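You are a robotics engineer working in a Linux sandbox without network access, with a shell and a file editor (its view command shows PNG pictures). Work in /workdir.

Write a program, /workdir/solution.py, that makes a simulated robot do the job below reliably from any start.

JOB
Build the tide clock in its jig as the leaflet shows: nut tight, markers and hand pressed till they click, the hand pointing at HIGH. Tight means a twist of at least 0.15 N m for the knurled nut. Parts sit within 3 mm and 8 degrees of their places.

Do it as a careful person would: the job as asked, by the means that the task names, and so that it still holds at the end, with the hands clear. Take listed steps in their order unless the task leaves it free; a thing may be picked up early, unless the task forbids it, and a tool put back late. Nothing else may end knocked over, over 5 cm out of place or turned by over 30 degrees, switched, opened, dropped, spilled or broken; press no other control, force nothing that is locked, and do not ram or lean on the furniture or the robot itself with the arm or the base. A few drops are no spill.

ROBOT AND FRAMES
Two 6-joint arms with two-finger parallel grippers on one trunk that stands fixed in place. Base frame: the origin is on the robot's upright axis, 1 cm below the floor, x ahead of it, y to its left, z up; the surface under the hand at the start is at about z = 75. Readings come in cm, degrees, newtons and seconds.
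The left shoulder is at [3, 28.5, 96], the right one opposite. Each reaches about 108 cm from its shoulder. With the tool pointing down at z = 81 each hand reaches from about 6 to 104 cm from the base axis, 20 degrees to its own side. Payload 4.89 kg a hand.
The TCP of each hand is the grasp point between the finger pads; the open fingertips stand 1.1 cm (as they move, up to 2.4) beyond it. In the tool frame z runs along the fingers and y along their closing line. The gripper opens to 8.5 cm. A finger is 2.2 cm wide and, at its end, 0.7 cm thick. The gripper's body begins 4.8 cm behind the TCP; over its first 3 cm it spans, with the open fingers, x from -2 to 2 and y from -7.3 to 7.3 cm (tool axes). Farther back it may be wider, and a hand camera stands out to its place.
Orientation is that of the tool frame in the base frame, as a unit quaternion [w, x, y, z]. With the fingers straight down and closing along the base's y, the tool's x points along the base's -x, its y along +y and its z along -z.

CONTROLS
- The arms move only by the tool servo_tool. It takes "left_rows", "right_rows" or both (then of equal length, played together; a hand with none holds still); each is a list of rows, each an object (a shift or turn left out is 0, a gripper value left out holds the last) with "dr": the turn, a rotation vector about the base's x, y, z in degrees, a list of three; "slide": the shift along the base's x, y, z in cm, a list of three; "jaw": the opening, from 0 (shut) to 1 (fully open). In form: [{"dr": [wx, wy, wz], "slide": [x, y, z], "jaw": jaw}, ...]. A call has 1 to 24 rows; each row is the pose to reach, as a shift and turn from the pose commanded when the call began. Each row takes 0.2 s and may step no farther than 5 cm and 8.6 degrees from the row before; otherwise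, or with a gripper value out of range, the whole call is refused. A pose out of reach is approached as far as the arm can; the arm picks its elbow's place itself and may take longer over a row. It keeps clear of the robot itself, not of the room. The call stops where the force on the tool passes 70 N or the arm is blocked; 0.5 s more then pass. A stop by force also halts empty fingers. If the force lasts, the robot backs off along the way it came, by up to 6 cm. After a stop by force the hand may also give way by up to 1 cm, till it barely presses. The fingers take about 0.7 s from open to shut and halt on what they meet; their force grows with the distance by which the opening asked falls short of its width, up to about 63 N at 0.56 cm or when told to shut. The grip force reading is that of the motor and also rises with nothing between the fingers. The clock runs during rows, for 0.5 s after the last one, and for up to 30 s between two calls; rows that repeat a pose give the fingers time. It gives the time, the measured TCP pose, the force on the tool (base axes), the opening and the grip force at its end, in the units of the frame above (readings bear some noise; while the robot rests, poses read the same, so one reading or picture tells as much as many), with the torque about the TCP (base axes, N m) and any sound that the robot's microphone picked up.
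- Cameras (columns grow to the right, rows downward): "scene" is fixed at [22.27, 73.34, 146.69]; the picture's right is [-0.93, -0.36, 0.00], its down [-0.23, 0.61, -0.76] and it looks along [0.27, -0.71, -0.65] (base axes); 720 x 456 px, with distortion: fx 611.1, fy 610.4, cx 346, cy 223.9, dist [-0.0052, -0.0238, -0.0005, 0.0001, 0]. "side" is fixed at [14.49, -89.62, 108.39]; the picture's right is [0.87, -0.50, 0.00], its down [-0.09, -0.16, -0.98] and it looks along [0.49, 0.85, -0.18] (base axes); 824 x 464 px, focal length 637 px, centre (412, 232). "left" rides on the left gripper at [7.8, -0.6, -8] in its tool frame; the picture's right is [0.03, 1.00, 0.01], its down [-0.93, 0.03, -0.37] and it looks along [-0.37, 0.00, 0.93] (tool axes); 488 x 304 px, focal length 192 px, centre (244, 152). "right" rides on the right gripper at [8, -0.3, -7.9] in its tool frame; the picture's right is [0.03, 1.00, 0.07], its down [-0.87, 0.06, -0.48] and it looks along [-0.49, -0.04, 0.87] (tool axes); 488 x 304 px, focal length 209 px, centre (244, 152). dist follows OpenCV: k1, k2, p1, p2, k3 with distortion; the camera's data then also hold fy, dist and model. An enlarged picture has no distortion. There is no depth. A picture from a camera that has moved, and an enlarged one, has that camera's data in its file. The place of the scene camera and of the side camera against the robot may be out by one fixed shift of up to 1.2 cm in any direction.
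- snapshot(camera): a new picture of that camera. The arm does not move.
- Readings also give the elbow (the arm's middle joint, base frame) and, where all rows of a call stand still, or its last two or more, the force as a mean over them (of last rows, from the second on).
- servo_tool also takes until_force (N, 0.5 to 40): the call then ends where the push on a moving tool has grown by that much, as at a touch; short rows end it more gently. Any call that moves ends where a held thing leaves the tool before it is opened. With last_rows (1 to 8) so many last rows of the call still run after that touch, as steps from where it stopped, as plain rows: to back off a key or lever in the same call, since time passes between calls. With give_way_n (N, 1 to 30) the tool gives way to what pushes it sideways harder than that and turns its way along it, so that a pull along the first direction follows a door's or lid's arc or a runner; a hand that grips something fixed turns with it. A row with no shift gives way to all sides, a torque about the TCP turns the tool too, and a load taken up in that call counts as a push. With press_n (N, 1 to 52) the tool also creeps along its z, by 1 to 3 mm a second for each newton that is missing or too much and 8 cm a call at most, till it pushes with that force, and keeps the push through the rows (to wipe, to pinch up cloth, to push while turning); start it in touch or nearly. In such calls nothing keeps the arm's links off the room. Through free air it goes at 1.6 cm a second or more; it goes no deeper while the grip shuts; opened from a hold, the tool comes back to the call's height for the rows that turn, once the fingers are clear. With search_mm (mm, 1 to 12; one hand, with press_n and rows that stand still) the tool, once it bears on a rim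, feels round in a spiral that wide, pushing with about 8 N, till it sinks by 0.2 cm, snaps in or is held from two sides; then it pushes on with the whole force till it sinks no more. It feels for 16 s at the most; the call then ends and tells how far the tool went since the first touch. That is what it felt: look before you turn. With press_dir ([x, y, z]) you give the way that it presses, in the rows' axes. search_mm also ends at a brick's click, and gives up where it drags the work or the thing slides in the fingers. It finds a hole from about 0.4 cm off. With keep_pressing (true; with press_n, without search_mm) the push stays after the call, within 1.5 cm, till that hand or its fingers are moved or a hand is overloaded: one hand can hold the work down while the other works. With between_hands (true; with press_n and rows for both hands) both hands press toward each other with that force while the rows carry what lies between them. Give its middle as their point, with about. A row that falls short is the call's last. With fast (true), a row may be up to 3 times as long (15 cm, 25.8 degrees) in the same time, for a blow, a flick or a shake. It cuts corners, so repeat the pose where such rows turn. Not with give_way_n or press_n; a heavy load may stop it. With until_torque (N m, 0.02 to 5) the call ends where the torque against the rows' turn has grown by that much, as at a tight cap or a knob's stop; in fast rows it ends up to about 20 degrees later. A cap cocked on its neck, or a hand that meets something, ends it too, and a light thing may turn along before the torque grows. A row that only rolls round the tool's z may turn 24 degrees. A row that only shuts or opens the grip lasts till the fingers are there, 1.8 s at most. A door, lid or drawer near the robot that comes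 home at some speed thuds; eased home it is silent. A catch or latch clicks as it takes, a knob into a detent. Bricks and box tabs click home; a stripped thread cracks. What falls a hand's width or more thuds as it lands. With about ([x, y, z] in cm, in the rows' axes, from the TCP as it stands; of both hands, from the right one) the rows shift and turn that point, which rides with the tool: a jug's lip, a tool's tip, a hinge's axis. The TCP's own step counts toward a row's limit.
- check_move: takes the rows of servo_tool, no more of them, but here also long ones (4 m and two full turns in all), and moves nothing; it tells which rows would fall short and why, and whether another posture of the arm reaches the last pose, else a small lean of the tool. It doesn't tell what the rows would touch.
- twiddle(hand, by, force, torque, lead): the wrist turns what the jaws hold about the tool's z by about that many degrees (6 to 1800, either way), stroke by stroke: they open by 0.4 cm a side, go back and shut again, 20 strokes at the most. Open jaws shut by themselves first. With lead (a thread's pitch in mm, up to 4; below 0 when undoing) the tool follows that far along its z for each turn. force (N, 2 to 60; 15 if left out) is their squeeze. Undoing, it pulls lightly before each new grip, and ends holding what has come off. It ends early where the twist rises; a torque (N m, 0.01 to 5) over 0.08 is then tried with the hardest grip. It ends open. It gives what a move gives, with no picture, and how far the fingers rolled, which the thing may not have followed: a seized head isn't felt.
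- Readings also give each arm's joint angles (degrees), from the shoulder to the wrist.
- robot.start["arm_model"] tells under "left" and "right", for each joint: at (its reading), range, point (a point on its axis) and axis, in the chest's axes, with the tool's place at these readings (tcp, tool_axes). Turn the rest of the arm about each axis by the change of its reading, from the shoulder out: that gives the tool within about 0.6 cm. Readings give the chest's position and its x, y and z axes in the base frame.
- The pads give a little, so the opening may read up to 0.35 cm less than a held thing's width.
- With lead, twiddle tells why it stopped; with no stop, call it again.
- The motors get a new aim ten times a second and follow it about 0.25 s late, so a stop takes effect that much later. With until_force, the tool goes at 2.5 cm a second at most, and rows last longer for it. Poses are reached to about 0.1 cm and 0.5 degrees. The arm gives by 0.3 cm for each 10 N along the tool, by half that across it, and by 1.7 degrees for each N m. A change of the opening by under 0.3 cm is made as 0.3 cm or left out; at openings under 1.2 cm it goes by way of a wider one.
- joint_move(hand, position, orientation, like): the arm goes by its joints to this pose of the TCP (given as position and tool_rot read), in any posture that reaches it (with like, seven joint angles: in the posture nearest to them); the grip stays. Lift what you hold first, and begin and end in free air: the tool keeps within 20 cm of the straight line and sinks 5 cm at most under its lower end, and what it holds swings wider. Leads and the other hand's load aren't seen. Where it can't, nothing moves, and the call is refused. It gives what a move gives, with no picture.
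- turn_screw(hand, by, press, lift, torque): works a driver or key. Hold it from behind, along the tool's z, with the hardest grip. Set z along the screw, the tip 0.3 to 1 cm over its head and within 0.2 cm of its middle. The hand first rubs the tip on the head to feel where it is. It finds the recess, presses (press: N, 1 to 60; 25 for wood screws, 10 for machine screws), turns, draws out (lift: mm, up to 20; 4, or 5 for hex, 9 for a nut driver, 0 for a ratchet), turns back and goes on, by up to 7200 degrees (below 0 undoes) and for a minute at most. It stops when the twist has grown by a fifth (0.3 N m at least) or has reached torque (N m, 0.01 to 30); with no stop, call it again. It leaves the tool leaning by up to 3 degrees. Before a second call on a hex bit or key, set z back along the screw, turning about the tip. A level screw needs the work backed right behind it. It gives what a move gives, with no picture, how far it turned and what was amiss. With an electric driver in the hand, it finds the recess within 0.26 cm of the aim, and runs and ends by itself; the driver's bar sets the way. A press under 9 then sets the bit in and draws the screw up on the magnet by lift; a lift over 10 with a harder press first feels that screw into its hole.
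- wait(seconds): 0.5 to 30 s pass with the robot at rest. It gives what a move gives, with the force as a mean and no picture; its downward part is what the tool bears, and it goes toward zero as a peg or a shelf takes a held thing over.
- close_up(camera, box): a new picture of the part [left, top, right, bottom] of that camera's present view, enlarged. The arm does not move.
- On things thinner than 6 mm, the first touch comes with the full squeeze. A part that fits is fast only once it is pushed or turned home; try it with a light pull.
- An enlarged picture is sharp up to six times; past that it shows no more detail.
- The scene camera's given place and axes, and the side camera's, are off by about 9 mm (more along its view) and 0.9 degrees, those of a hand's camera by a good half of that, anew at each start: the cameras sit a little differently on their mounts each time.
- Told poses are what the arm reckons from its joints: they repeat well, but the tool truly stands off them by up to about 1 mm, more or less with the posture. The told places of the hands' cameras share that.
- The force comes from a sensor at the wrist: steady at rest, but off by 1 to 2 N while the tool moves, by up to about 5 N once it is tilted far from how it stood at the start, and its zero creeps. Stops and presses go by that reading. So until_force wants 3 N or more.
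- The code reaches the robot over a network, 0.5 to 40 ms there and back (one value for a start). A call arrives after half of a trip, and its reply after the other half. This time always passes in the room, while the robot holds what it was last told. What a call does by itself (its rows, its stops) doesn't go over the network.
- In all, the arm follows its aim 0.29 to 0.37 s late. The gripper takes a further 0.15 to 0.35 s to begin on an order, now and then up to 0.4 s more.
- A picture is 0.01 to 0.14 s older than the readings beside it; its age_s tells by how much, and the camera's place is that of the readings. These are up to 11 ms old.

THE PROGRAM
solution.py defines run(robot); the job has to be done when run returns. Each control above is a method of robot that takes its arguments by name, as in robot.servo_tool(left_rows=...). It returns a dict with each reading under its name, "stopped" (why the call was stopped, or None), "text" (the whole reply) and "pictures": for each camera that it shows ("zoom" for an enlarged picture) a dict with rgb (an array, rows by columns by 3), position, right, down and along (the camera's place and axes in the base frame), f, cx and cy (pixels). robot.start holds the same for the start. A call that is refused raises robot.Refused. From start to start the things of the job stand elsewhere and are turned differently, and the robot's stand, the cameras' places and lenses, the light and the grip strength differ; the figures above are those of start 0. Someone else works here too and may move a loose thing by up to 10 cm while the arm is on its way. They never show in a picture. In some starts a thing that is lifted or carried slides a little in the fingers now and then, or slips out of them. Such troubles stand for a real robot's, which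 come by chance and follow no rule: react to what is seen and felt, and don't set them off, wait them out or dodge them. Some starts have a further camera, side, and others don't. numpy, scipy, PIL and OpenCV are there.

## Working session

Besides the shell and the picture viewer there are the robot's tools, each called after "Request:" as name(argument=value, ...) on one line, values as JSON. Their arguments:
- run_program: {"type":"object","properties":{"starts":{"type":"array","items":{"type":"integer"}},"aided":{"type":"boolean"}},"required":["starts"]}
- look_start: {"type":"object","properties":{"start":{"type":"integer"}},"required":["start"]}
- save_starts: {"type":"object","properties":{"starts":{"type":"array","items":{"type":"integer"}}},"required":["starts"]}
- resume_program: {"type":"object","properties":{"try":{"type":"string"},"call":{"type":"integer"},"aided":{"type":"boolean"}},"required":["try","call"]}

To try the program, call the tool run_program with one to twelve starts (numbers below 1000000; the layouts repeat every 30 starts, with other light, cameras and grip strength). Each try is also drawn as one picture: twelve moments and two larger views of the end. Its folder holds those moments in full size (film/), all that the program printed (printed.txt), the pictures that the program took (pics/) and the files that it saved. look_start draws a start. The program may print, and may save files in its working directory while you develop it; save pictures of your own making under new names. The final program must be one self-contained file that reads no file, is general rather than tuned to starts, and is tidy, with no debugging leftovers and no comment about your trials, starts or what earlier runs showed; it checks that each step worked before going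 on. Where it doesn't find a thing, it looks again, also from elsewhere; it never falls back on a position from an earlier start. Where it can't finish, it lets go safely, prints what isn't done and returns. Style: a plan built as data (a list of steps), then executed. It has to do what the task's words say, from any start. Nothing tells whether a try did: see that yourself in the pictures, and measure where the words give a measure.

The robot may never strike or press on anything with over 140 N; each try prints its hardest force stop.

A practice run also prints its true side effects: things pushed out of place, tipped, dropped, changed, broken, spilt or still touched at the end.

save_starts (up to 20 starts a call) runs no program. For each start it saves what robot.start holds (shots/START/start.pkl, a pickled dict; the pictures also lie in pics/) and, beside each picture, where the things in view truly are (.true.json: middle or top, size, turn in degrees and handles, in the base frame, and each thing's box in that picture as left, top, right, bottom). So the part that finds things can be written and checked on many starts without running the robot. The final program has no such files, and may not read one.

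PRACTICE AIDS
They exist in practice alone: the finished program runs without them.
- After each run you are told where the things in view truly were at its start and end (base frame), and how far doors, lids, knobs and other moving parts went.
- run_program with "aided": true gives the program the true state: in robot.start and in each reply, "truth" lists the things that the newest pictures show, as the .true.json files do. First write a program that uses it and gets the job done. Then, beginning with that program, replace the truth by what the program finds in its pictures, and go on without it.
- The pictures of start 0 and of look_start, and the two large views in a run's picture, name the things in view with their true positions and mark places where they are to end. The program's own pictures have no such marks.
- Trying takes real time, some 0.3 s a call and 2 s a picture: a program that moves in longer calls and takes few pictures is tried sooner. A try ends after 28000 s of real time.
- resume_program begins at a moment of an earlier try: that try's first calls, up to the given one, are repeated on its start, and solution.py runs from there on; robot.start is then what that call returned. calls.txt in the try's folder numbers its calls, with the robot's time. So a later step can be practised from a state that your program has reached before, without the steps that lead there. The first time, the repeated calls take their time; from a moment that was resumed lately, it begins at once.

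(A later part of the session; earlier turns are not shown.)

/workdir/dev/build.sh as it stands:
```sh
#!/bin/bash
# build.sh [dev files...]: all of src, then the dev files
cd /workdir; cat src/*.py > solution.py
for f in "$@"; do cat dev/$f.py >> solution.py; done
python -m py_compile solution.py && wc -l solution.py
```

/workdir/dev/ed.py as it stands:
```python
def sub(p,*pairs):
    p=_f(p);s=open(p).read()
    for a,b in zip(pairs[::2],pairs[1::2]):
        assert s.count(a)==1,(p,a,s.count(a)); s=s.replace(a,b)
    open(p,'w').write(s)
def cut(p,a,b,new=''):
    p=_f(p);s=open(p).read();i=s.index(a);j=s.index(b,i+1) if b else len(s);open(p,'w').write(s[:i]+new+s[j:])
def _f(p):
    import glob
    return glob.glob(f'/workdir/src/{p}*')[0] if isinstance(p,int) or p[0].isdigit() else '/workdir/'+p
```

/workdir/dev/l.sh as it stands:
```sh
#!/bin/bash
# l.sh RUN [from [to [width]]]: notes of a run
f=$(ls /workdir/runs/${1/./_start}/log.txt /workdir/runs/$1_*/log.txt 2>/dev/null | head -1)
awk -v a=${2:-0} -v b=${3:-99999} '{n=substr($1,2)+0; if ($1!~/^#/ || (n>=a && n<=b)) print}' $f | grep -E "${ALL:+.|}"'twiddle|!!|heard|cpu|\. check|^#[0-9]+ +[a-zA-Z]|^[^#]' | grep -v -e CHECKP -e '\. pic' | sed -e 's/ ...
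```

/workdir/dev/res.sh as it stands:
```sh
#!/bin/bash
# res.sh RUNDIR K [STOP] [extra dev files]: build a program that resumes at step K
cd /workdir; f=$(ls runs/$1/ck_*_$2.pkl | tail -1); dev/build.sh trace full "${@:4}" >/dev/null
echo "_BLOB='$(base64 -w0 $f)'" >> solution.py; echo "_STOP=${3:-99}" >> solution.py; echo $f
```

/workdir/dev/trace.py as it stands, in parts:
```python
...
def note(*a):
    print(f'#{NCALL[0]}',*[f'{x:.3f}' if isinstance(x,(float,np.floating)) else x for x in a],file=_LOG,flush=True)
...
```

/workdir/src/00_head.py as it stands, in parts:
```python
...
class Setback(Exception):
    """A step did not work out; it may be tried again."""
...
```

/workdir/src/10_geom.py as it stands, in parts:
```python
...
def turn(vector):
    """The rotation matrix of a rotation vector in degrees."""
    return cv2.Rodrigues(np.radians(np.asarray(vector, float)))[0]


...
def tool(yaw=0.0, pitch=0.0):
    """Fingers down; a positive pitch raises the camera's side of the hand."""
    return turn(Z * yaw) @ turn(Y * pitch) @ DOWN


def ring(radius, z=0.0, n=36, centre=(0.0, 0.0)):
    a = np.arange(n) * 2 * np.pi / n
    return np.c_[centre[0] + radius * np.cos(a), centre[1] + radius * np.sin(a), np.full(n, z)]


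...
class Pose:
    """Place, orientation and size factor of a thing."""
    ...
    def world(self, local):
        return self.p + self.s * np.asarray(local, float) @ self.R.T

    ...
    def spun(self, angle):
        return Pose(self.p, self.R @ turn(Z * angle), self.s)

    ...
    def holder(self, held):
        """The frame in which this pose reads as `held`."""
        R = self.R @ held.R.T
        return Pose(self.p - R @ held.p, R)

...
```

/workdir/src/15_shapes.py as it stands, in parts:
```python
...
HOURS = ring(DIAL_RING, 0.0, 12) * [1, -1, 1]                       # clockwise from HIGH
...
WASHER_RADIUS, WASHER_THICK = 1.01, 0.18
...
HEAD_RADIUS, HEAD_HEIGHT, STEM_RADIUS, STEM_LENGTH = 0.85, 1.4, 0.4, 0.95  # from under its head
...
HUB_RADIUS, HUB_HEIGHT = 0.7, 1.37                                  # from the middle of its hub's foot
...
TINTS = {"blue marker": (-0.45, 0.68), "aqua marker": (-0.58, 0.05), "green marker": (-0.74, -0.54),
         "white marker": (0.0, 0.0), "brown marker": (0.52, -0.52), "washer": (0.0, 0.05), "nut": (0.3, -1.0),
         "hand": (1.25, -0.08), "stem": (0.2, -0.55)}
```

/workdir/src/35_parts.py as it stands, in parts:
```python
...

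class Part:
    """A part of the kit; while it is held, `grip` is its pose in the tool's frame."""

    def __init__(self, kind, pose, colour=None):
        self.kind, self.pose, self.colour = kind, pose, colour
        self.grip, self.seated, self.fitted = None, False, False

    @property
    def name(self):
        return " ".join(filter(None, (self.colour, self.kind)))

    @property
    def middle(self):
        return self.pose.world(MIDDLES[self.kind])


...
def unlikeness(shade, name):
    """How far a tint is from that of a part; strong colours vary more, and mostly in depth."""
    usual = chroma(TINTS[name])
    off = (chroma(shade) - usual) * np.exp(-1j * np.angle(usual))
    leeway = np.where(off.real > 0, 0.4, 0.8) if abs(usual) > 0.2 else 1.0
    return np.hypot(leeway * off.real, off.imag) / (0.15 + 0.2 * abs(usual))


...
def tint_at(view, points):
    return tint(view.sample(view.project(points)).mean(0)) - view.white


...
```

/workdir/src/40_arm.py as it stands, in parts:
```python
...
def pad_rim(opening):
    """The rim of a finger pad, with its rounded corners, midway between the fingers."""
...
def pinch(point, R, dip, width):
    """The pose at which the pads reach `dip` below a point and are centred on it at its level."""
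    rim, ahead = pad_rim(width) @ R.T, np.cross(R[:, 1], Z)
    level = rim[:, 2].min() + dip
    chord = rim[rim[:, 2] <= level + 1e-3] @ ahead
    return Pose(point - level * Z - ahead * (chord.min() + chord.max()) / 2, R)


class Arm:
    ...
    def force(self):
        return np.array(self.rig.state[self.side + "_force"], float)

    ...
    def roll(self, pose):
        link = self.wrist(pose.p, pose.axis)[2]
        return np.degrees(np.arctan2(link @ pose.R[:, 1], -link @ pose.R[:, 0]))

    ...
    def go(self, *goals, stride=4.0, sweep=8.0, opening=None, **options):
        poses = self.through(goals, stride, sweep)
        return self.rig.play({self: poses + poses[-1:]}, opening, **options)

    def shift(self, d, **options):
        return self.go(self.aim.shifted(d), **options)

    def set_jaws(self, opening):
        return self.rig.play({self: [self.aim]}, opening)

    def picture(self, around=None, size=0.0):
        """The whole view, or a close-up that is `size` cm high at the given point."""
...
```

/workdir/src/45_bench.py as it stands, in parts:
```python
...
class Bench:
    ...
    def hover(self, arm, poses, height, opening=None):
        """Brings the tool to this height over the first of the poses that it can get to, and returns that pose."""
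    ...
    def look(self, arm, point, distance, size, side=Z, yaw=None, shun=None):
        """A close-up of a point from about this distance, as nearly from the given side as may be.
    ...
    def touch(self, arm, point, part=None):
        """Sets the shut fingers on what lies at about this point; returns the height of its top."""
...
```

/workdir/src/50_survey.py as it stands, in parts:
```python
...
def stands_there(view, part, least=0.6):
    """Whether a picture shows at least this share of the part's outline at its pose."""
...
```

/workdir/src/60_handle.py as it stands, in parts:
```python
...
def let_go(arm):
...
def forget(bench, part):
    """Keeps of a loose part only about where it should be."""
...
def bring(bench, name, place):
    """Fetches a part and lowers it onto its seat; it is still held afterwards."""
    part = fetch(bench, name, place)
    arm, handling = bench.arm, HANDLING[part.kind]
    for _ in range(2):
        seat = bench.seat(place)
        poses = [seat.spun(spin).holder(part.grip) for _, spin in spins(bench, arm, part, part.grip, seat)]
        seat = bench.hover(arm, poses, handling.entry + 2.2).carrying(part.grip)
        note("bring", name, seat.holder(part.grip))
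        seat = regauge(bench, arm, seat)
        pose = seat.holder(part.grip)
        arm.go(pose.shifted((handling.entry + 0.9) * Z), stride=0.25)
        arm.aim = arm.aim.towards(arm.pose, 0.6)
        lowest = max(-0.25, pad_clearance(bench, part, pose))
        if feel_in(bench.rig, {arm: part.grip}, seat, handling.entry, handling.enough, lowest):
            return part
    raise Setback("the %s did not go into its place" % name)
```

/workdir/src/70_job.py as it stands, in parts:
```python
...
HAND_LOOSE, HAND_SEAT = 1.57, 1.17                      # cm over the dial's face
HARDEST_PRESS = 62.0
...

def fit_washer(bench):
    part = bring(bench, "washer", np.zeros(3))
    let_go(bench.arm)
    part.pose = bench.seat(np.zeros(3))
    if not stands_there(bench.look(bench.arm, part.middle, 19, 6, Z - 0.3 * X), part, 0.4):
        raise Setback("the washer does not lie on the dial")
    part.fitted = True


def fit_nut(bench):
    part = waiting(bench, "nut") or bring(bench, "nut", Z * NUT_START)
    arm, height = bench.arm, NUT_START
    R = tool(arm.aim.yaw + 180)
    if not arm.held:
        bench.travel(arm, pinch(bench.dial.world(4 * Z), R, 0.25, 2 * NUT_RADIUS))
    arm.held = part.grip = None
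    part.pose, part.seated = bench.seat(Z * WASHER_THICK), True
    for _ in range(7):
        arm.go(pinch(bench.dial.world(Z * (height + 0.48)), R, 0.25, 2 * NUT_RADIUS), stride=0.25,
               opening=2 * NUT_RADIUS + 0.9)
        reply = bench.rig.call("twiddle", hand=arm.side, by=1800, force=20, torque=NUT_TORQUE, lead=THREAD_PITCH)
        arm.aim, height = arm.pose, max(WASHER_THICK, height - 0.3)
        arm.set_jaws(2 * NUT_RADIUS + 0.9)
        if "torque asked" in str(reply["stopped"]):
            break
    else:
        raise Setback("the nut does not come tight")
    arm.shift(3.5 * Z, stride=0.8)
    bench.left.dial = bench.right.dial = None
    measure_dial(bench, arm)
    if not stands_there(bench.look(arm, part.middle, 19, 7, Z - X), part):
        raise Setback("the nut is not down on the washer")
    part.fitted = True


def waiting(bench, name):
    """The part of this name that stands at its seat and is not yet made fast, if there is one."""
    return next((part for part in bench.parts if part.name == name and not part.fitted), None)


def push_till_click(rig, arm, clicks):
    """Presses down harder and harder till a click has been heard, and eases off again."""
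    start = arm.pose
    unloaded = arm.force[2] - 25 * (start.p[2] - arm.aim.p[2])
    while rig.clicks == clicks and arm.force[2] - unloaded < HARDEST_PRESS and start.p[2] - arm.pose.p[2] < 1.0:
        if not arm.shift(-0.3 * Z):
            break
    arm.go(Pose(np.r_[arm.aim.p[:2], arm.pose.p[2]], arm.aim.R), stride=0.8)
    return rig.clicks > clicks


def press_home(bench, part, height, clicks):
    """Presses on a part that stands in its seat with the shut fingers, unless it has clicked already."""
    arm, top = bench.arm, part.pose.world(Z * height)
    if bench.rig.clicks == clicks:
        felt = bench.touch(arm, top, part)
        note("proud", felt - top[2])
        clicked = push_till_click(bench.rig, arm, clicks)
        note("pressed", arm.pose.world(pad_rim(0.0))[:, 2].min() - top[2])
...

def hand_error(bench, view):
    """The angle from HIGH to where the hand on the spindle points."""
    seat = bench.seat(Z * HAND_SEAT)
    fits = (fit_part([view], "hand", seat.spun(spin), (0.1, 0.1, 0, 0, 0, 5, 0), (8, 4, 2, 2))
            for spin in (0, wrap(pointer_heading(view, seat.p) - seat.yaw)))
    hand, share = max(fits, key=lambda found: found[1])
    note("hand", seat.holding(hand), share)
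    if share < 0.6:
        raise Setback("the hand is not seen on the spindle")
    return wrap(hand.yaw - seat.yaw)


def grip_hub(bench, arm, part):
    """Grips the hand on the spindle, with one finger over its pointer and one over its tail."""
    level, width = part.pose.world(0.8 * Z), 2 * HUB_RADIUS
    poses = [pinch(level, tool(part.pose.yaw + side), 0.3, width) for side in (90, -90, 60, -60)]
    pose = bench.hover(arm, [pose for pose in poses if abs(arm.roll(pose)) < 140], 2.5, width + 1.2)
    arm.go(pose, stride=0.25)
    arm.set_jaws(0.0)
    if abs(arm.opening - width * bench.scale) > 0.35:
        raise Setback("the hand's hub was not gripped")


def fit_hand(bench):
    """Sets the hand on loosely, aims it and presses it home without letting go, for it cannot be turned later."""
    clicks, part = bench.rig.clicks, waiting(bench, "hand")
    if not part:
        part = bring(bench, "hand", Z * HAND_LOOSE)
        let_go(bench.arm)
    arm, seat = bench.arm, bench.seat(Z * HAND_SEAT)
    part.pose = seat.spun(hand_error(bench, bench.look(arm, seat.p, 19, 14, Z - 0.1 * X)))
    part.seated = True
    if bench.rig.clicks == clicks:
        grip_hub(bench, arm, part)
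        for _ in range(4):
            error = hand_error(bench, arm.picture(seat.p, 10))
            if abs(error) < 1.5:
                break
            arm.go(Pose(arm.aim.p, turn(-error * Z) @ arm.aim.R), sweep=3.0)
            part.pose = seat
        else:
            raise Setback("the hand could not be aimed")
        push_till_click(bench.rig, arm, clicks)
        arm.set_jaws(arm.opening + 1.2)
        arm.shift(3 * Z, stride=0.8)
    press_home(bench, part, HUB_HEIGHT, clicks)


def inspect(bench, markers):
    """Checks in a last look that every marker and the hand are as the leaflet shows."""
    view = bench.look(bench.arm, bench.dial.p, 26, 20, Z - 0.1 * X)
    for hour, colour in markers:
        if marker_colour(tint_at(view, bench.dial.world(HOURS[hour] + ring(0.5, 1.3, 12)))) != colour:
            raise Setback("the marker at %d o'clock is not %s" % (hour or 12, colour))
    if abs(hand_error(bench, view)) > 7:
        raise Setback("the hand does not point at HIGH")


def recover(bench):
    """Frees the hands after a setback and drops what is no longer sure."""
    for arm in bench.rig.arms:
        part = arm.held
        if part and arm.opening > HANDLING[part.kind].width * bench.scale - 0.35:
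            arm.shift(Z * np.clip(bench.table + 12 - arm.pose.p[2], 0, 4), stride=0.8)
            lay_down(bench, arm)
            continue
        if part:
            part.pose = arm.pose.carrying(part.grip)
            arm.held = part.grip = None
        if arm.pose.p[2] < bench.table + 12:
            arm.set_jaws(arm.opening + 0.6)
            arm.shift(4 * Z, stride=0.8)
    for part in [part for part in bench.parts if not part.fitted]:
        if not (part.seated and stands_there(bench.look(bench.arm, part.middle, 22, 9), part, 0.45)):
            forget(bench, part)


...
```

```bash
cd /workdir/dev && python - <<'E'
from ed import *
cut(35,'class Part:','    @property','''class Part:
    """A part of the kit; while it is held, `grip` is its pose in the tool's frame.

    Once it has been brought over its `seat`, `clicks` is the count of those heard until then.
    """

    def __init__(self, kind, pose, colour=None):
        self.kind, self.pose, self.colour = kind, pose, colour
        self.grip = self.seat = self.clicks = None
        self.fitted = False

''')
sub(60,'''        note("bring", name, seat.holder(part.grip))
''','''        note("bring", name, seat.holder(part.grip))
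        part.seat, part.clicks = seat, bench.rig.clicks
''')
cut(70,'def fit_washer','def fit_nut','''def waiting(bench, name):
    """The part of this name that stands at its seat and is not yet made fast, if there is one."""
    return next((part for part in bench.parts if part.name == name and not part.fitted), None)


def set_in(bench, name, place):
    """Sets a part loosely at its place on the dial, unless it is there already."""
    part = waiting(bench, name)
    if not part:
        part = bring(bench, name, place)
        let_go(bench.arm)
    part.pose = part.seat = bench.seat(place)
    return part


def fit_washer(bench):
    part = set_in(bench, "washer", np.zeros(3))
    if not stands_there(bench.look(bench.arm, part.middle, 19, 6, Z - 0.3 * X), part, 0.45):
        raise Setback("the washer does not lie on the dial")
    part.fitted = True


''')
sub(70,'''    part.pose, part.seated = bench.seat(Z * WASHER_THICK), True
''','''    part.pose = part.seat = bench.seat(Z * WASHER_THICK)
''')
s=open('../src/70_job.py').read();i=s.rindex('def waiting');j=s.index('def hand_error')
s=s[:i]+'''def push_till_click(rig, arm, part):
    """Presses down harder and harder till the part has clicked, and eases off again."""
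    start = arm.pose
    unloaded = arm.force[2] - 25 * (start.p[2] - arm.aim.p[2])
    while rig.clicks == part.clicks and arm.force[2] - unloaded < HARDEST_PRESS and start.p[2] - arm.pose.p[2] < 1.0:
        if not arm.shift(-0.3 * Z):
            break
    arm.go(Pose(np.r_[arm.aim.p[:2], arm.pose.p[2]], arm.aim.R), stride=0.8)


def press_home(bench, part, height):
    """Presses on a part that stands in its seat with the shut fingers, unless it has clicked already."""
    rig, arm, top = bench.rig, bench.arm, part.pose.world(Z * height)
    if rig.clicks == part.clicks:
        felt = bench.touch(arm, top, part)
        note("proud", felt - top[2])
        push_till_click(rig, arm, part)
        note("pressed", arm.pose.world(pad_rim(0.0))[:, 2].min() - top[2])
        arm.shift(3 * Z)
    if rig.clicks == part.clicks:
        raise Setback("the %s did not click" % part.name)
    part.fitted = True


def fit_marker(bench, hour, colour):
    press_home(bench, set_in(bench, colour + " marker", HOURS[hour]), HEAD_HEIGHT)


'''+s[j:]
open('../src/70_job.py','w').write(s)
cut(70,'def grip_hub','def inspect','''def grip_hub(bench, arm, part):
    """Grips the hand on the spindle, with one finger over its pointer and one over its tail."""
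    level, width = part.pose.world(0.8 * Z), 2 * HUB_RADIUS * bench.scale
    poses = [pinch(level, tool(part.pose.yaw + side), 0.3, width) for side in (90, -90, 60, -60)]
    pose = bench.hover(arm, [pose for pose in poses if abs(arm.roll(pose)) < 140], 2.5, width + 1.2)
    arm.go(pose, stride=0.25)
    arm.set_jaws(0.0)
    if abs(arm.opening - width) > 0.35:
        raise Setback("the hand's hub was not gripped")


def aim_hand(bench, arm, part):
    """Turns the gripped hand till the camera shows it pointing at HIGH."""
    for _ in range(4):
        error = hand_error(bench, arm.picture(part.pose.p, 10))
        if abs(error) < 1.5:
            return
        arm.go(Pose(arm.aim.p, turn(-error * Z) @ arm.aim.R), sweep=3.0)
        part.pose = part.seat = bench.seat(Z * HAND_SEAT)
    raise Setback("the hand could not be aimed")


def fit_hand(bench):
    """Sets the hand on loosely, aims it and presses it home without letting go, for it cannot be turned later."""
    part, seat = set_in(bench, "hand", Z * HAND_LOOSE), bench.seat(Z * HAND_SEAT)
    arm = bench.arm
    part.pose = part.seat = seat.spun(hand_error(bench, bench.look(arm, seat.p, 19, 14, Z - 0.1 * X)))
    if bench.rig.clicks == part.clicks:
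        grip_hub(bench, arm, part)
        aim_hand(bench, arm, part)
        push_till_click(bench.rig, arm, part)
        arm.set_jaws(arm.opening + 1.2)
        arm.shift(3 * Z, stride=0.8)
    press_home(bench, part, HUB_HEIGHT)


''')
sub(70,'''        if not (part.seated and stands_there(bench.look(bench.arm, part.middle, 22, 9), part, 0.45)):
            forget(bench, part)
''','''        if part.seat and part.name in TINTS and is_at_seat(bench, part):
            part.pose = part.seat
        else:
            forget(bench, part)
''','''def recover(bench):''','''def is_at_seat(bench, part):
    view, seated = bench.look(bench.arm, part.seat.p, 22, 9), Part(part.kind, part.seat)
    return stands_there(view, seated, 0.5) and unlikeness(tint_at(view, seated.middle + ring(0.62)), part.name) < 1.4


def recover(bench):''')
E
cat >> trace.py <<'E'
Part.seat=Part.clicks=None
E
cd ..; for d in runs/02*; do awk '/STEP put the washer/{f=1} /STEP screw/{f=0} f' $d/log.txt | grep "stands washer" | tail -1 | awk '{printf "%s ", $NF}'; done; echo; for d in runs/02*; do grep "stands nut" $d/log.txt | tail -1 | awk '{printf "%s ", $NF}'; done; dev/res.sh 022_start41 17 99 a2
```

```text
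0.957 0.893 0.873 0.834 0.640 0.867 0.783 0.762 0.883 0.743 0.938 0.787 0.827 0.789 0.857 0.873 0.894 0.887 0.838 0.826 0.801 
0.749 0.834 0.764 0.887 0.896 0.866 0.832 0.853 0.886 0.810 0.826 0.890 0.839 0.816 0.910 0.852 0.857 0.848 0.888 0.636 0.850 runs/022_start41/ck_636_17.pkl
```

Request:
resume_program(try="022_start41", call=636)

```text
start 41: the program ran to its end; ended at 1096 s after 47 calls; force stops 0; side effects: none; picture: runs/024_start41/film.png
truly, at the start (base frame, cm): clock movement middle [37.2, 15.6, 77.5], turned 14.0 degrees; tide dial middle [47.4, 36.1, 80.0], turned -172.0 degrees; dial washer middle [45.6, -2.8, 76.5], turned 170.0 degrees; sea glass marker middle [55.6, -1.3, 76.8], turned -167.0 degrees; sea glass marker middle [60.8, -5.2, 76.8], turned 47.0 degrees; sea glass marker middle [67.4, -10.5, 75.9], turned 54.0 degrees; sea glass marker middle [52.5, -15.1, 76.8], turned 73.0 degrees; sea glass marker middle [61.3, -9.6, 76.8], turned -34.0 degrees; sea glass marker middle [56.1, -5.7, 76.8], turned 66.0 degrees; sea glass marker middle [52.0, -10.7, 76.8], turned -47.0 degrees; sea glass marker middle [56.6, -10.2, 76.8], turned -161.0 degrees; sea glass marker middle [67.8, 5.0, 75.9], turned -93.0 degrees; sea glass marker middle [51.5, -6.2, 76.8], turned -84.0 degrees; sea glass marker middle [44.9, 3.7, 75.8], turned -110.0 degrees; sea glass marker middle [74.5, -13.6, 75.9], turned 7.0 degrees; knurled nut middle [46.2, -8.5, 75.9], turned 105.0 degrees
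truly, at the end (base frame, cm): clock movement middle [55.3, 17.3, 78.7], turned -84.0 degrees; tide dial middle [54.1, 17.2, 78.4], turned -84.0 degrees; dial washer middle [54.1, 17.2, 79.2], turned 176.0 degrees; sea glass marker middle [61.1, 17.9, 79.2], turned -176.0 degrees; sea glass marker middle [58.2, 11.5, 79.2], turned 38.0 degrees; sea glass marker middle [48.4, 13.1, 79.2], turned -40.0 degrees; sea glass marker middle [53.4, 24.2, 79.2], turned 110.0 degrees; sea glass marker middle [51.2, 10.8, 79.2], turned -27.0 degrees; sea glass marker middle [60.5, 14.3, 79.2], turned 87.0 degrees; sea glass marker middle [47.1, 16.5, 79.2], turned -42.0 degrees; sea glass marker middle [47.7, 20.1, 79.2], turned 160.0 degrees; sea glass marker middle [59.8, 21.3, 79.2], turned -84.0 degrees; sea glass marker middle [54.8, 10.2, 79.2], turned -94.0 degrees; sea glass marker middle [50.0, 22.9, 79.2], turned 66.0 degrees; sea glass marker middle [57.0, 23.6, 79.2], turned -39.0 degrees; knurled nut middle [54.0, 17.2, 79.7], turned -140.0 degrees
DONE
```

```bash
cd /workdir && ALL=1 dev/l.sh 024.41 | cut -c1-220 | head -120; wc -l src/*
```

```text
#636 STEP press the hand on, pointing at HIGH
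#638 . t1038.1 L[ 46.5 -16.27 87.55] F[ 0.1 -0.1 -0.8] T[ 0.02 0.03 -0.04] w8.53 g0.0 
#641 . t1042.3 L[ 48.2 -16.1 87.51] F[-0.3 -0.2 -0.4] T[ 0.04 -0.04 -0.03] w8.53 g0.0 
#642 made out hand <[ 47.32 -16.12 75.32] yaw65.1 tilt0.0> 0.876 [ 1.09 -1.11]
#645 . t1045.7 L[ 47.35 -16.13 81.08] F[ 0.1 -0.8 -0.4] T[ 0.13 0.03 -0.03] w2.55 g0.0 
#645 take hand <[ 47.32 -16.12 75.32] yaw65.1 tilt0.0> left <[ 47.32 -16.12 78.09] yaw-174.9 tilt180.0> 21.628 2.525 True
#646 stands hand [0.01 0.02 0. ] 0.821
#647 . t1049.0 {'until_force': 4} L[ 47.35 -16.14 78.1 ] F[ 0.3 -1.2 -0.7] T[ 0.18 0.03 -0.03] w2.55 g0.1 
#648 . t1051.0 L[ 47.35 -16.14 78.09] F[ 0.1 -1.1 -0.5] T[ 0.17 0.01 -0.02] w1.4 g23.0 
#648 gripped 1.400 1.425
#649 . t1053.3 L[ 47.31 -16.1 81.29] F[ 0.3 -1.2 -1.6] T[ 0.18 0.05 -0.03] w1.4 g22.4 
#651 . t1056.0 L[54. 17.21 86.01] F[ 0.2 -1.2 -0.5] T[ 0.19 0.02 -0.05] w1.4 g22.0 
#651 bring hand <[53.98 17.18 83.34] yaw126.0 tilt179.9>
#652 regauge hand [-0.07 -0.13 -0.06] 1.012 0.828 [-0.05 -0.13 -0.04] [-1.19 6.5 1.59] 0.831
#652 seat [-0. 0.02 -0. ] 0.059
#653 . t1058.2 L[54.04 17.25 84.66] F[ 0.2 -0.8 0.1] T[ 0.15 0.03 -0.03] w1.4 g22.1 
#654 . t1059.7 L[54.08 17.33 84.13] F[ 0.5 -0.9 -0.7] T[ 0.14 0.09 -0.03] w1.4 g22.6 
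#655 . t1061.4 L[54.03 17.31 83.71] F[-2.5 -0.5 5.9] T[ 0.14 0.16 -0.03] w1.4 g22.5 
#656 . t1062.7 L[53.98 17.32 83.05] F[-0.5 -1.3 -0.3] T[ 0.13 0.09 -0.02] w1.4 g22.9 
#657 . t1063.8 L[53.97 17.32 83.06] F[-0.3 -0.8 -0.4] T[ 0.1 0.06 -0.02] w1.4 g22.7 
#657 felt [0. 0. 0.] [-0.06 0.01 0. ] -0.218 -0.250 [-0.8 0.1 0.3]
#658 . t1064.9 L[53.97 17.32 83.05] F[-0.1 -0.7 -0.5] T[ 0.1 0.06 -0.02] w1.4 g22.6 
#659 . t1066.2 L[53.97 17.32 83.06] F[ 0.4 -0.7 -0.5] T[ 0.15 0.07 -0.02] w2.31 g0.1 
#660 . t1068.1 L[54.01 17.32 86.32] F[ 0.7 -0.5 -1.1] T[ 0.08 0.1 -0.05] w2.31 g0.0 
#662 . t1070.0 L[56.49 15.87 91.2 ] F[ 0.1 -0.2 -1. ] T[ 0.05 0.05 -0.04] w8.53 g0.0 
#663 hand <[0.07 0. 0. ] yaw-0.5 tilt0.0> 0.936
#665 . t1074.0 L[53.98 17.22 85.59] F[ 0.6 -0.8 -0.4] T[ 0.14 0.09 -0.01] w2.68 g0.1 
#666 . t1076.9 L[53.96 17.22 83.11] F[-0.1 -1. -0.5] T[ 0.17 0.01 -0.03] w2.68 g0.0 
#667 . t1078.2 L[53.96 17.22 83.11] F[ 0.1 -0.6 -0.1] T[ 0.1 0.03 -0.02] w1.4 g39.5 
#668 hand <[-0.04 0.14 0. ] yaw0.8 tilt0.0> 0.938
#669 . t1079.3 L[53.98 17.21 83.1 ] F[-0.7 -0.5 6.9] T[ 0.15 0.1 -0.02] w1.4 g39.1 
#670 . t1080.4 L[54.04 17.18 83.1 ] F[-2. 0.2 14.2] T[ 0.12 0.11 -0.03] w1.4 g38.9 
#671 . t1081.5 L[54.04 17.18 83.09] F[-2.7 -0.7 21.3] T[ 0.15 0.14 -0.02] w1.4 g39.1 
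#672 . t1082.6 L[54.05 17.18 83.08] F[-4.6 -0.2 28.8] T[ 0.17 0.16 -0.02] w1.4 g39.2 
#673 . t1083.7 L[54.05 17.18 83.08] F[-6.1 0.6 36. ] T[ 0.15 0.24 -0.02] w1.4 g39.1 
#674 . t1084.8 L[54.05 17.18 83.07] F[-8.1 1.1 43.4] T[ 0.18 0.25 -0.02] w1.4 g38.9 
#675 . t1085.9 L[54. 17.2 82.96] F[-10.3 1.9 48.2] T[0.21 0.28 0. ] w1.4 g39.2 {'heard': 'snap'}
#676 . t1087.4 L[54. 17.2 82.97] F[ 0. -1. 0.] T[ 0.14 -0.05 -0.01] w1.4 g38.6 
#677 . t1088.7 L[54. 17.2 82.97] F[-0.1 -1.1 -0.4] T[ 0.18 0.01 -0.03] w2.55 g0.0 
#678 . t1090.4 L[53.98 17.21 85.98] F[ 0.1 -0.9 -1. ] T[ 0.15 0.04 -0.05] w2.55 g0.0 
#678 STEP check the finished clock
#680 . t1092.7 L[53.54 21.91 96.32] F[ 0.1 -1.2 -0.9] T[ 0.15 0.03 -0.04] w8.48 g0.0 
#681 hand <[-0.03 0. 0. ] yaw0.6 tilt0.0> 0.915
#681 DONE
#683 . t1096.5 L[ 39.98 70.03 114.02] F[ 0.4 -1.2 -0.6] T[ 0.19 0.08 -0.02] w8.48 g0.1 
    22 src/00_head.py
   116 src/10_geom.py
    71 src/15_shapes.py
   261 src/20_view.py
   213 src/30_find.py
   186 src/35_parts.py
   217 src/40_arm.py
   178 src/45_bench.py
   290 src/50_survey.py
   302 src/60_handle.py
   142 src/65_dial.py
   225 src/70_job.py
    15 src/80_run.py
  2238 total
```

```bash
cd /workdir && cat src/70_job.py src/80_run.py
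```

```text
# ---------------------------------------------------------------- the steps of the job

NUT_START, NUT_TORQUE, THREAD_PITCH = 0.85, 0.25, 1.0   # cm over the dial's face, N m, mm
HAND_LOOSE, HAND_SEAT = 1.57, 1.17                      # cm over the dial's face
HARDEST_PRESS = 62.0
ATTEMPTS = 5


def fit_movement(bench):
    part = bring(bench, "movement", None)
    let_go(bench.arm)
    views = from_two_sides(bench, bench.arm, bench.jig.p + 2 * Z, 22, 13)
    part.pose, share = fit(views, part.pose, movement_outline, (0.3, 0.3, 0.3, 3, 3, 3, 0), (8, 4, 2, 2), "hues")
    off = bench.jig.holding(part.pose)
    note("movement sits", off, share)
    if share < 0.4 or norm(off.p) > 0.3 or norm(turn_between(np.eye(3), off.R)) > 4:
        raise Setback("the movement does not sit in the jig's pocket")
    part.fitted = True


def fit_dial(bench):
    seat = Pose(bench.jig.world(Z * (CASE_HEIGHT + DIAL_THICK)), bench.jig.R, bench.scale)
    seat.p[:2] = (seat.p[:2] + bench.parts[0].pose.world(Z * THREAD_TOP)[:2]) / 2
    for _ in range(7):
        bench.park(bench.right)
        bench.arm = bench.left
        try:
            measure_dial(bench, bench.left)
        except Setback:
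            find_dial(bench, bench.left)
            measure_dial(bench, bench.left)
        note("dial off", seat.holding(bench.dial))
        if norm(bench.dial.p - seat.p) < 0.3 and norm(turn_between(bench.dial.R, seat.R)) < 2.5:
            return
        move_dial(bench, *next_dial_move(bench, seat))
    raise Setback("the dial does not lie in the jig")


def waiting(bench, name):
    """The part of this name that stands at its seat and is not yet made fast, if there is one."""
    return next((part for part in bench.parts if part.name == name and not part.fitted), None)


def set_in(bench, name, place):
    """Sets a part loosely at its place on the dial, unless it is there already."""
    part = waiting(bench, name)
    if not part:
        part = bring(bench, name, place)
        let_go(bench.arm)
    part.pose = part.seat = bench.seat(place)
    return part


def fit_washer(bench):
    part = set_in(bench, "washer", np.zeros(3))
    if not stands_there(bench.look(bench.arm, part.middle, 19, 6, Z - 0.3 * X), part, 0.45):
        raise Setback("the washer does not lie on the dial")
    part.fitted = True


def fit_nut(bench):
    part = waiting(bench, "nut") or bring(bench, "nut", Z * NUT_START)
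    arm, height = bench.arm, NUT_START
    R = tool(arm.aim.yaw + 180)
    if not arm.held:
        bench.travel(arm, pinch(bench.dial.world(4 * Z), R, 0.25, 2 * NUT_RADIUS))
    arm.held = part.grip = None
    part.pose = part.seat = bench.seat(Z * WASHER_THICK)
    for _ in range(7):
        arm.go(pinch(bench.dial.world(Z * (height + 0.48)), R, 0.25, 2 * NUT_RADIUS), stride=0.25,
               opening=2 * NUT_RADIUS + 0.9)
        reply = bench.rig.call("twiddle", hand=arm.side, by=1800, force=20, torque=NUT_TORQUE, lead=THREAD_PITCH)
        arm.aim, height = arm.pose, max(WASHER_THICK, height - 0.3)
        arm.set_jaws(2 * NUT_RADIUS + 0.9)
        if "torque asked" in str(reply["stopped"]):
            break
    else:
        raise Setback("the nut does not come tight")
    arm.shift(3.5 * Z, stride=0.8)
    bench.left.dial = bench.right.dial = None
    measure_dial(bench, arm)
    if not stands_there(bench.look(arm, part.middle, 19, 7, Z - X), part):
        raise Setback("the nut is not down on the washer")
    part.fitted = True


def push_till_click(rig, arm, part):
    """Presses down harder and harder till the part has clicked, and eases off again."""
    start = arm.pose
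    unloaded = arm.force[2] - 25 * (start.p[2] - arm.aim.p[2])
    while rig.clicks == part.clicks and arm.force[2] - unloaded < HARDEST_PRESS and start.p[2] - arm.pose.p[2] < 1.0:
        if not arm.shift(-0.3 * Z):
            break
    arm.go(Pose(np.r_[arm.aim.p[:2], arm.pose.p[2]], arm.aim.R), stride=0.8)


def press_home(bench, part, height):
    """Presses on a part that stands in its seat with the shut fingers, unless it has clicked already."""
    rig, arm, top = bench.rig, bench.arm, part.pose.world(Z * height)
    if rig.clicks == part.clicks:
        felt = bench.touch(arm, top, part)
        note("proud", felt - top[2])
        push_till_click(rig, arm, part)
        note("pressed", arm.pose.world(pad_rim(0.0))[:, 2].min() - top[2])
        arm.shift(3 * Z)
    if rig.clicks == part.clicks:
        raise Setback("the %s did not click" % part.name)
    part.fitted = True


def fit_marker(bench, hour, colour):
    press_home(bench, set_in(bench, colour + " marker", HOURS[hour]), HEAD_HEIGHT)


def hand_error(bench, view):
    """The angle from HIGH to where the hand on the spindle points."""
    seat = bench.seat(Z * HAND_SEAT)
    fits = (fit_part([view], "hand", seat.spun(spin), (0.1, 0.1, 0, 0, 0, 5, 0), (8, 4, 2, 2))
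            for spin in (0, wrap(pointer_heading(view, seat.p) - seat.yaw)))
    hand, share = max(fits, key=lambda found: found[1])
    note("hand", seat.holding(hand), share)
    if share < 0.6:
        raise Setback("the hand is not seen on the spindle")
    return wrap(hand.yaw - seat.yaw)


def grip_hub(bench, arm, part):
    """Grips the hand on the spindle, with one finger over its pointer and one over its tail."""
    level, width = part.pose.world(0.8 * Z), 2 * HUB_RADIUS * bench.scale
    poses = [pinch(level, tool(part.pose.yaw + side), 0.3, width) for side in (90, -90, 60, -60)]
    pose = bench.hover(arm, [pose for pose in poses if abs(arm.roll(pose)) < 140], 2.5, width + 1.2)
    arm.go(pose, stride=0.25)
    arm.set_jaws(0.0)
    if abs(arm.opening - width) > 0.35:
        raise Setback("the hand's hub was not gripped")


def aim_hand(bench, arm, part):
    """Turns the gripped hand till the camera shows it pointing at HIGH."""
    for _ in range(4):
        error = hand_error(bench, arm.picture(part.pose.p, 10))
        if abs(error) < 1.5:
            return
        arm.go(Pose(arm.aim.p, turn(-error * Z) @ arm.aim.R), sweep=3.0)
        part.pose = part.seat = bench.seat(Z * HAND_SEAT)
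    raise Setback("the hand could not be aimed")


def fit_hand(bench):
    """Sets the hand on loosely, aims it and presses it home without letting go, for it cannot be turned later."""
    part, seat = set_in(bench, "hand", Z * HAND_LOOSE), bench.seat(Z * HAND_SEAT)
    arm = bench.arm
    part.pose = part.seat = seat.spun(hand_error(bench, bench.look(arm, seat.p, 19, 14, Z - 0.1 * X)))
    if bench.rig.clicks == part.clicks:
        grip_hub(bench, arm, part)
        aim_hand(bench, arm, part)
        push_till_click(bench.rig, arm, part)
        arm.set_jaws(arm.opening + 1.2)
        arm.shift(3 * Z, stride=0.8)
    press_home(bench, part, HUB_HEIGHT)


def inspect(bench, markers):
    """Checks in a last look that every marker and the hand are as the leaflet shows."""
    view = bench.look(bench.arm, bench.dial.p, 26, 20, Z - 0.1 * X)
    for hour, colour in markers:
        if marker_colour(tint_at(view, bench.dial.world(HOURS[hour] + ring(0.5, 1.3, 12)))) != colour:
            raise Setback("the marker at %d o'clock is not %s" % (hour or 12, colour))
    if abs(hand_error(bench, view)) > 7:
        raise Setback("the hand does not point at HIGH")


def is_at_seat(bench, part):
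    view, seated = bench.look(bench.arm, part.seat.p, 22, 9), Part(part.kind, part.seat)
    return stands_there(view, seated, 0.5) and unlikeness(tint_at(view, seated.middle + ring(0.62)), part.name) < 1.4


def recover(bench):
    """Frees the hands after a setback and drops what is no longer sure."""
    for arm in bench.rig.arms:
        part = arm.held
        if part and arm.opening > HANDLING[part.kind].width * bench.scale - 0.35:
            arm.shift(Z * np.clip(bench.table + 12 - arm.pose.p[2], 0, 4), stride=0.8)
            lay_down(bench, arm)
            continue
        if part:
            part.pose = arm.pose.carrying(part.grip)
            arm.held = part.grip = None
        if arm.pose.p[2] < bench.table + 12:
            arm.set_jaws(arm.opening + 0.6)
            arm.shift(4 * Z, stride=0.8)
    for part in [part for part in bench.parts if not part.fitted]:
        if part.seat and part.name in TINTS and is_at_seat(bench, part):
            part.pose = part.seat
        else:
            forget(bench, part)


def assembly(marker_steps):
    """The leaflet's steps as (what is done, how, further arguments)."""
    markers = [marker for step in marker_steps for marker in step]
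    return ([("set the movement into the jig", fit_movement, ()),
             ("lay the dial over the movement", fit_dial, ()),
             ("look over the small parts", look_over_parts, ()),
             ("put the washer on", fit_washer, ()),
             ("screw the nut tight", fit_nut, ())]
            + [("press the %s marker in at %d o'clock" % (colour, hour or 12), fit_marker, (hour, colour))
               for hour, colour in markers]
            + [("press the hand on, pointing at HIGH", fit_hand, ()),
               ("check the finished clock", inspect, (markers,))])


def persist(bench, title, action, arguments):
    """Carries out one step, trying again after setbacks."""
    for attempt in range(ATTEMPTS):
        try:
            if attempt:
                recover(bench)
            return action(bench, *arguments)
        except bench.rig.mishaps as setback:
            print("%s: %s" % (title, setback))
            note("SETBACK", title, repr(setback), where(setback))
    raise Setback("could not " + title)


def run(robot):
    bench, remaining = Bench(robot), [("find the dial, the jig and the leaflet", take_stock, ())]
    try:
        remaining = assembly(persist(bench, *remaining[0]))
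        while remaining:
            persist(bench, *remaining[0])
            remaining.pop(0)
        print("The tide clock is built.")
    except (Setback, robot.Refused) as setback:
        print("Stopped: %s. Not done: %s." % (setback, "; ".join(title for title, _, _ in remaining)))
    for arm in bench.rig.arms:
        try:
            bench.park(arm)
        except (Setback, robot.Refused):
            arm.shift(5 * Z)
```

```bash
cd /workdir && ls runs/024_start41 runs/024_start41/film; cat dev/build.sh; ls dev
```

```text
runs/024_start41:
calls.txt
ck_636_17.pkl
ck_678_18.pkl
film
film.png
log.txt
pics
printed.txt
solution.py

runs/024_start41/film:
00_0s.png
01_41s.png
02_66s.png
03_108s.png
04_138s.png
05_200s.png
06_249s.png
07_483s.png
08_599s.png
09_825s.png
10_967s.png
11_1096s.png
#!/bin/bash
# build.sh [dev files...]: all of src, then the dev files
cd /workdir; cat src/*.py > solution.py
for f in "$@"; do cat dev/$f.py >> solution.py; done
python -m py_compile solution.py && wc -l solution.py
a2.py
base0.py
build.sh
core.py
e1.py
e10.py
e2.py
e3.py
e4.py
e5.py
e6.py
e7.py
e8.py
e9.py
ed.py
full.py
g1.py
g10.py
g11.py
g12.py
g13.py
g2.py
g3.py
g4.py
g5.py
g6.py
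g7.py
g8.py
g9.py
h1.py
h2.py
h3.py
h4.py
h5.py
h6.py
h7.py
i1.py
i10.py
i11.py
i2.py
i3.py
i4.py
i5.py
i6.py
i7.py
i8.py
i9.py
l.sh
m.py
m004.pkl
mont.py
p.py
res.sh
t1.py
trace.py
truths.py
util.py
x1.py
```

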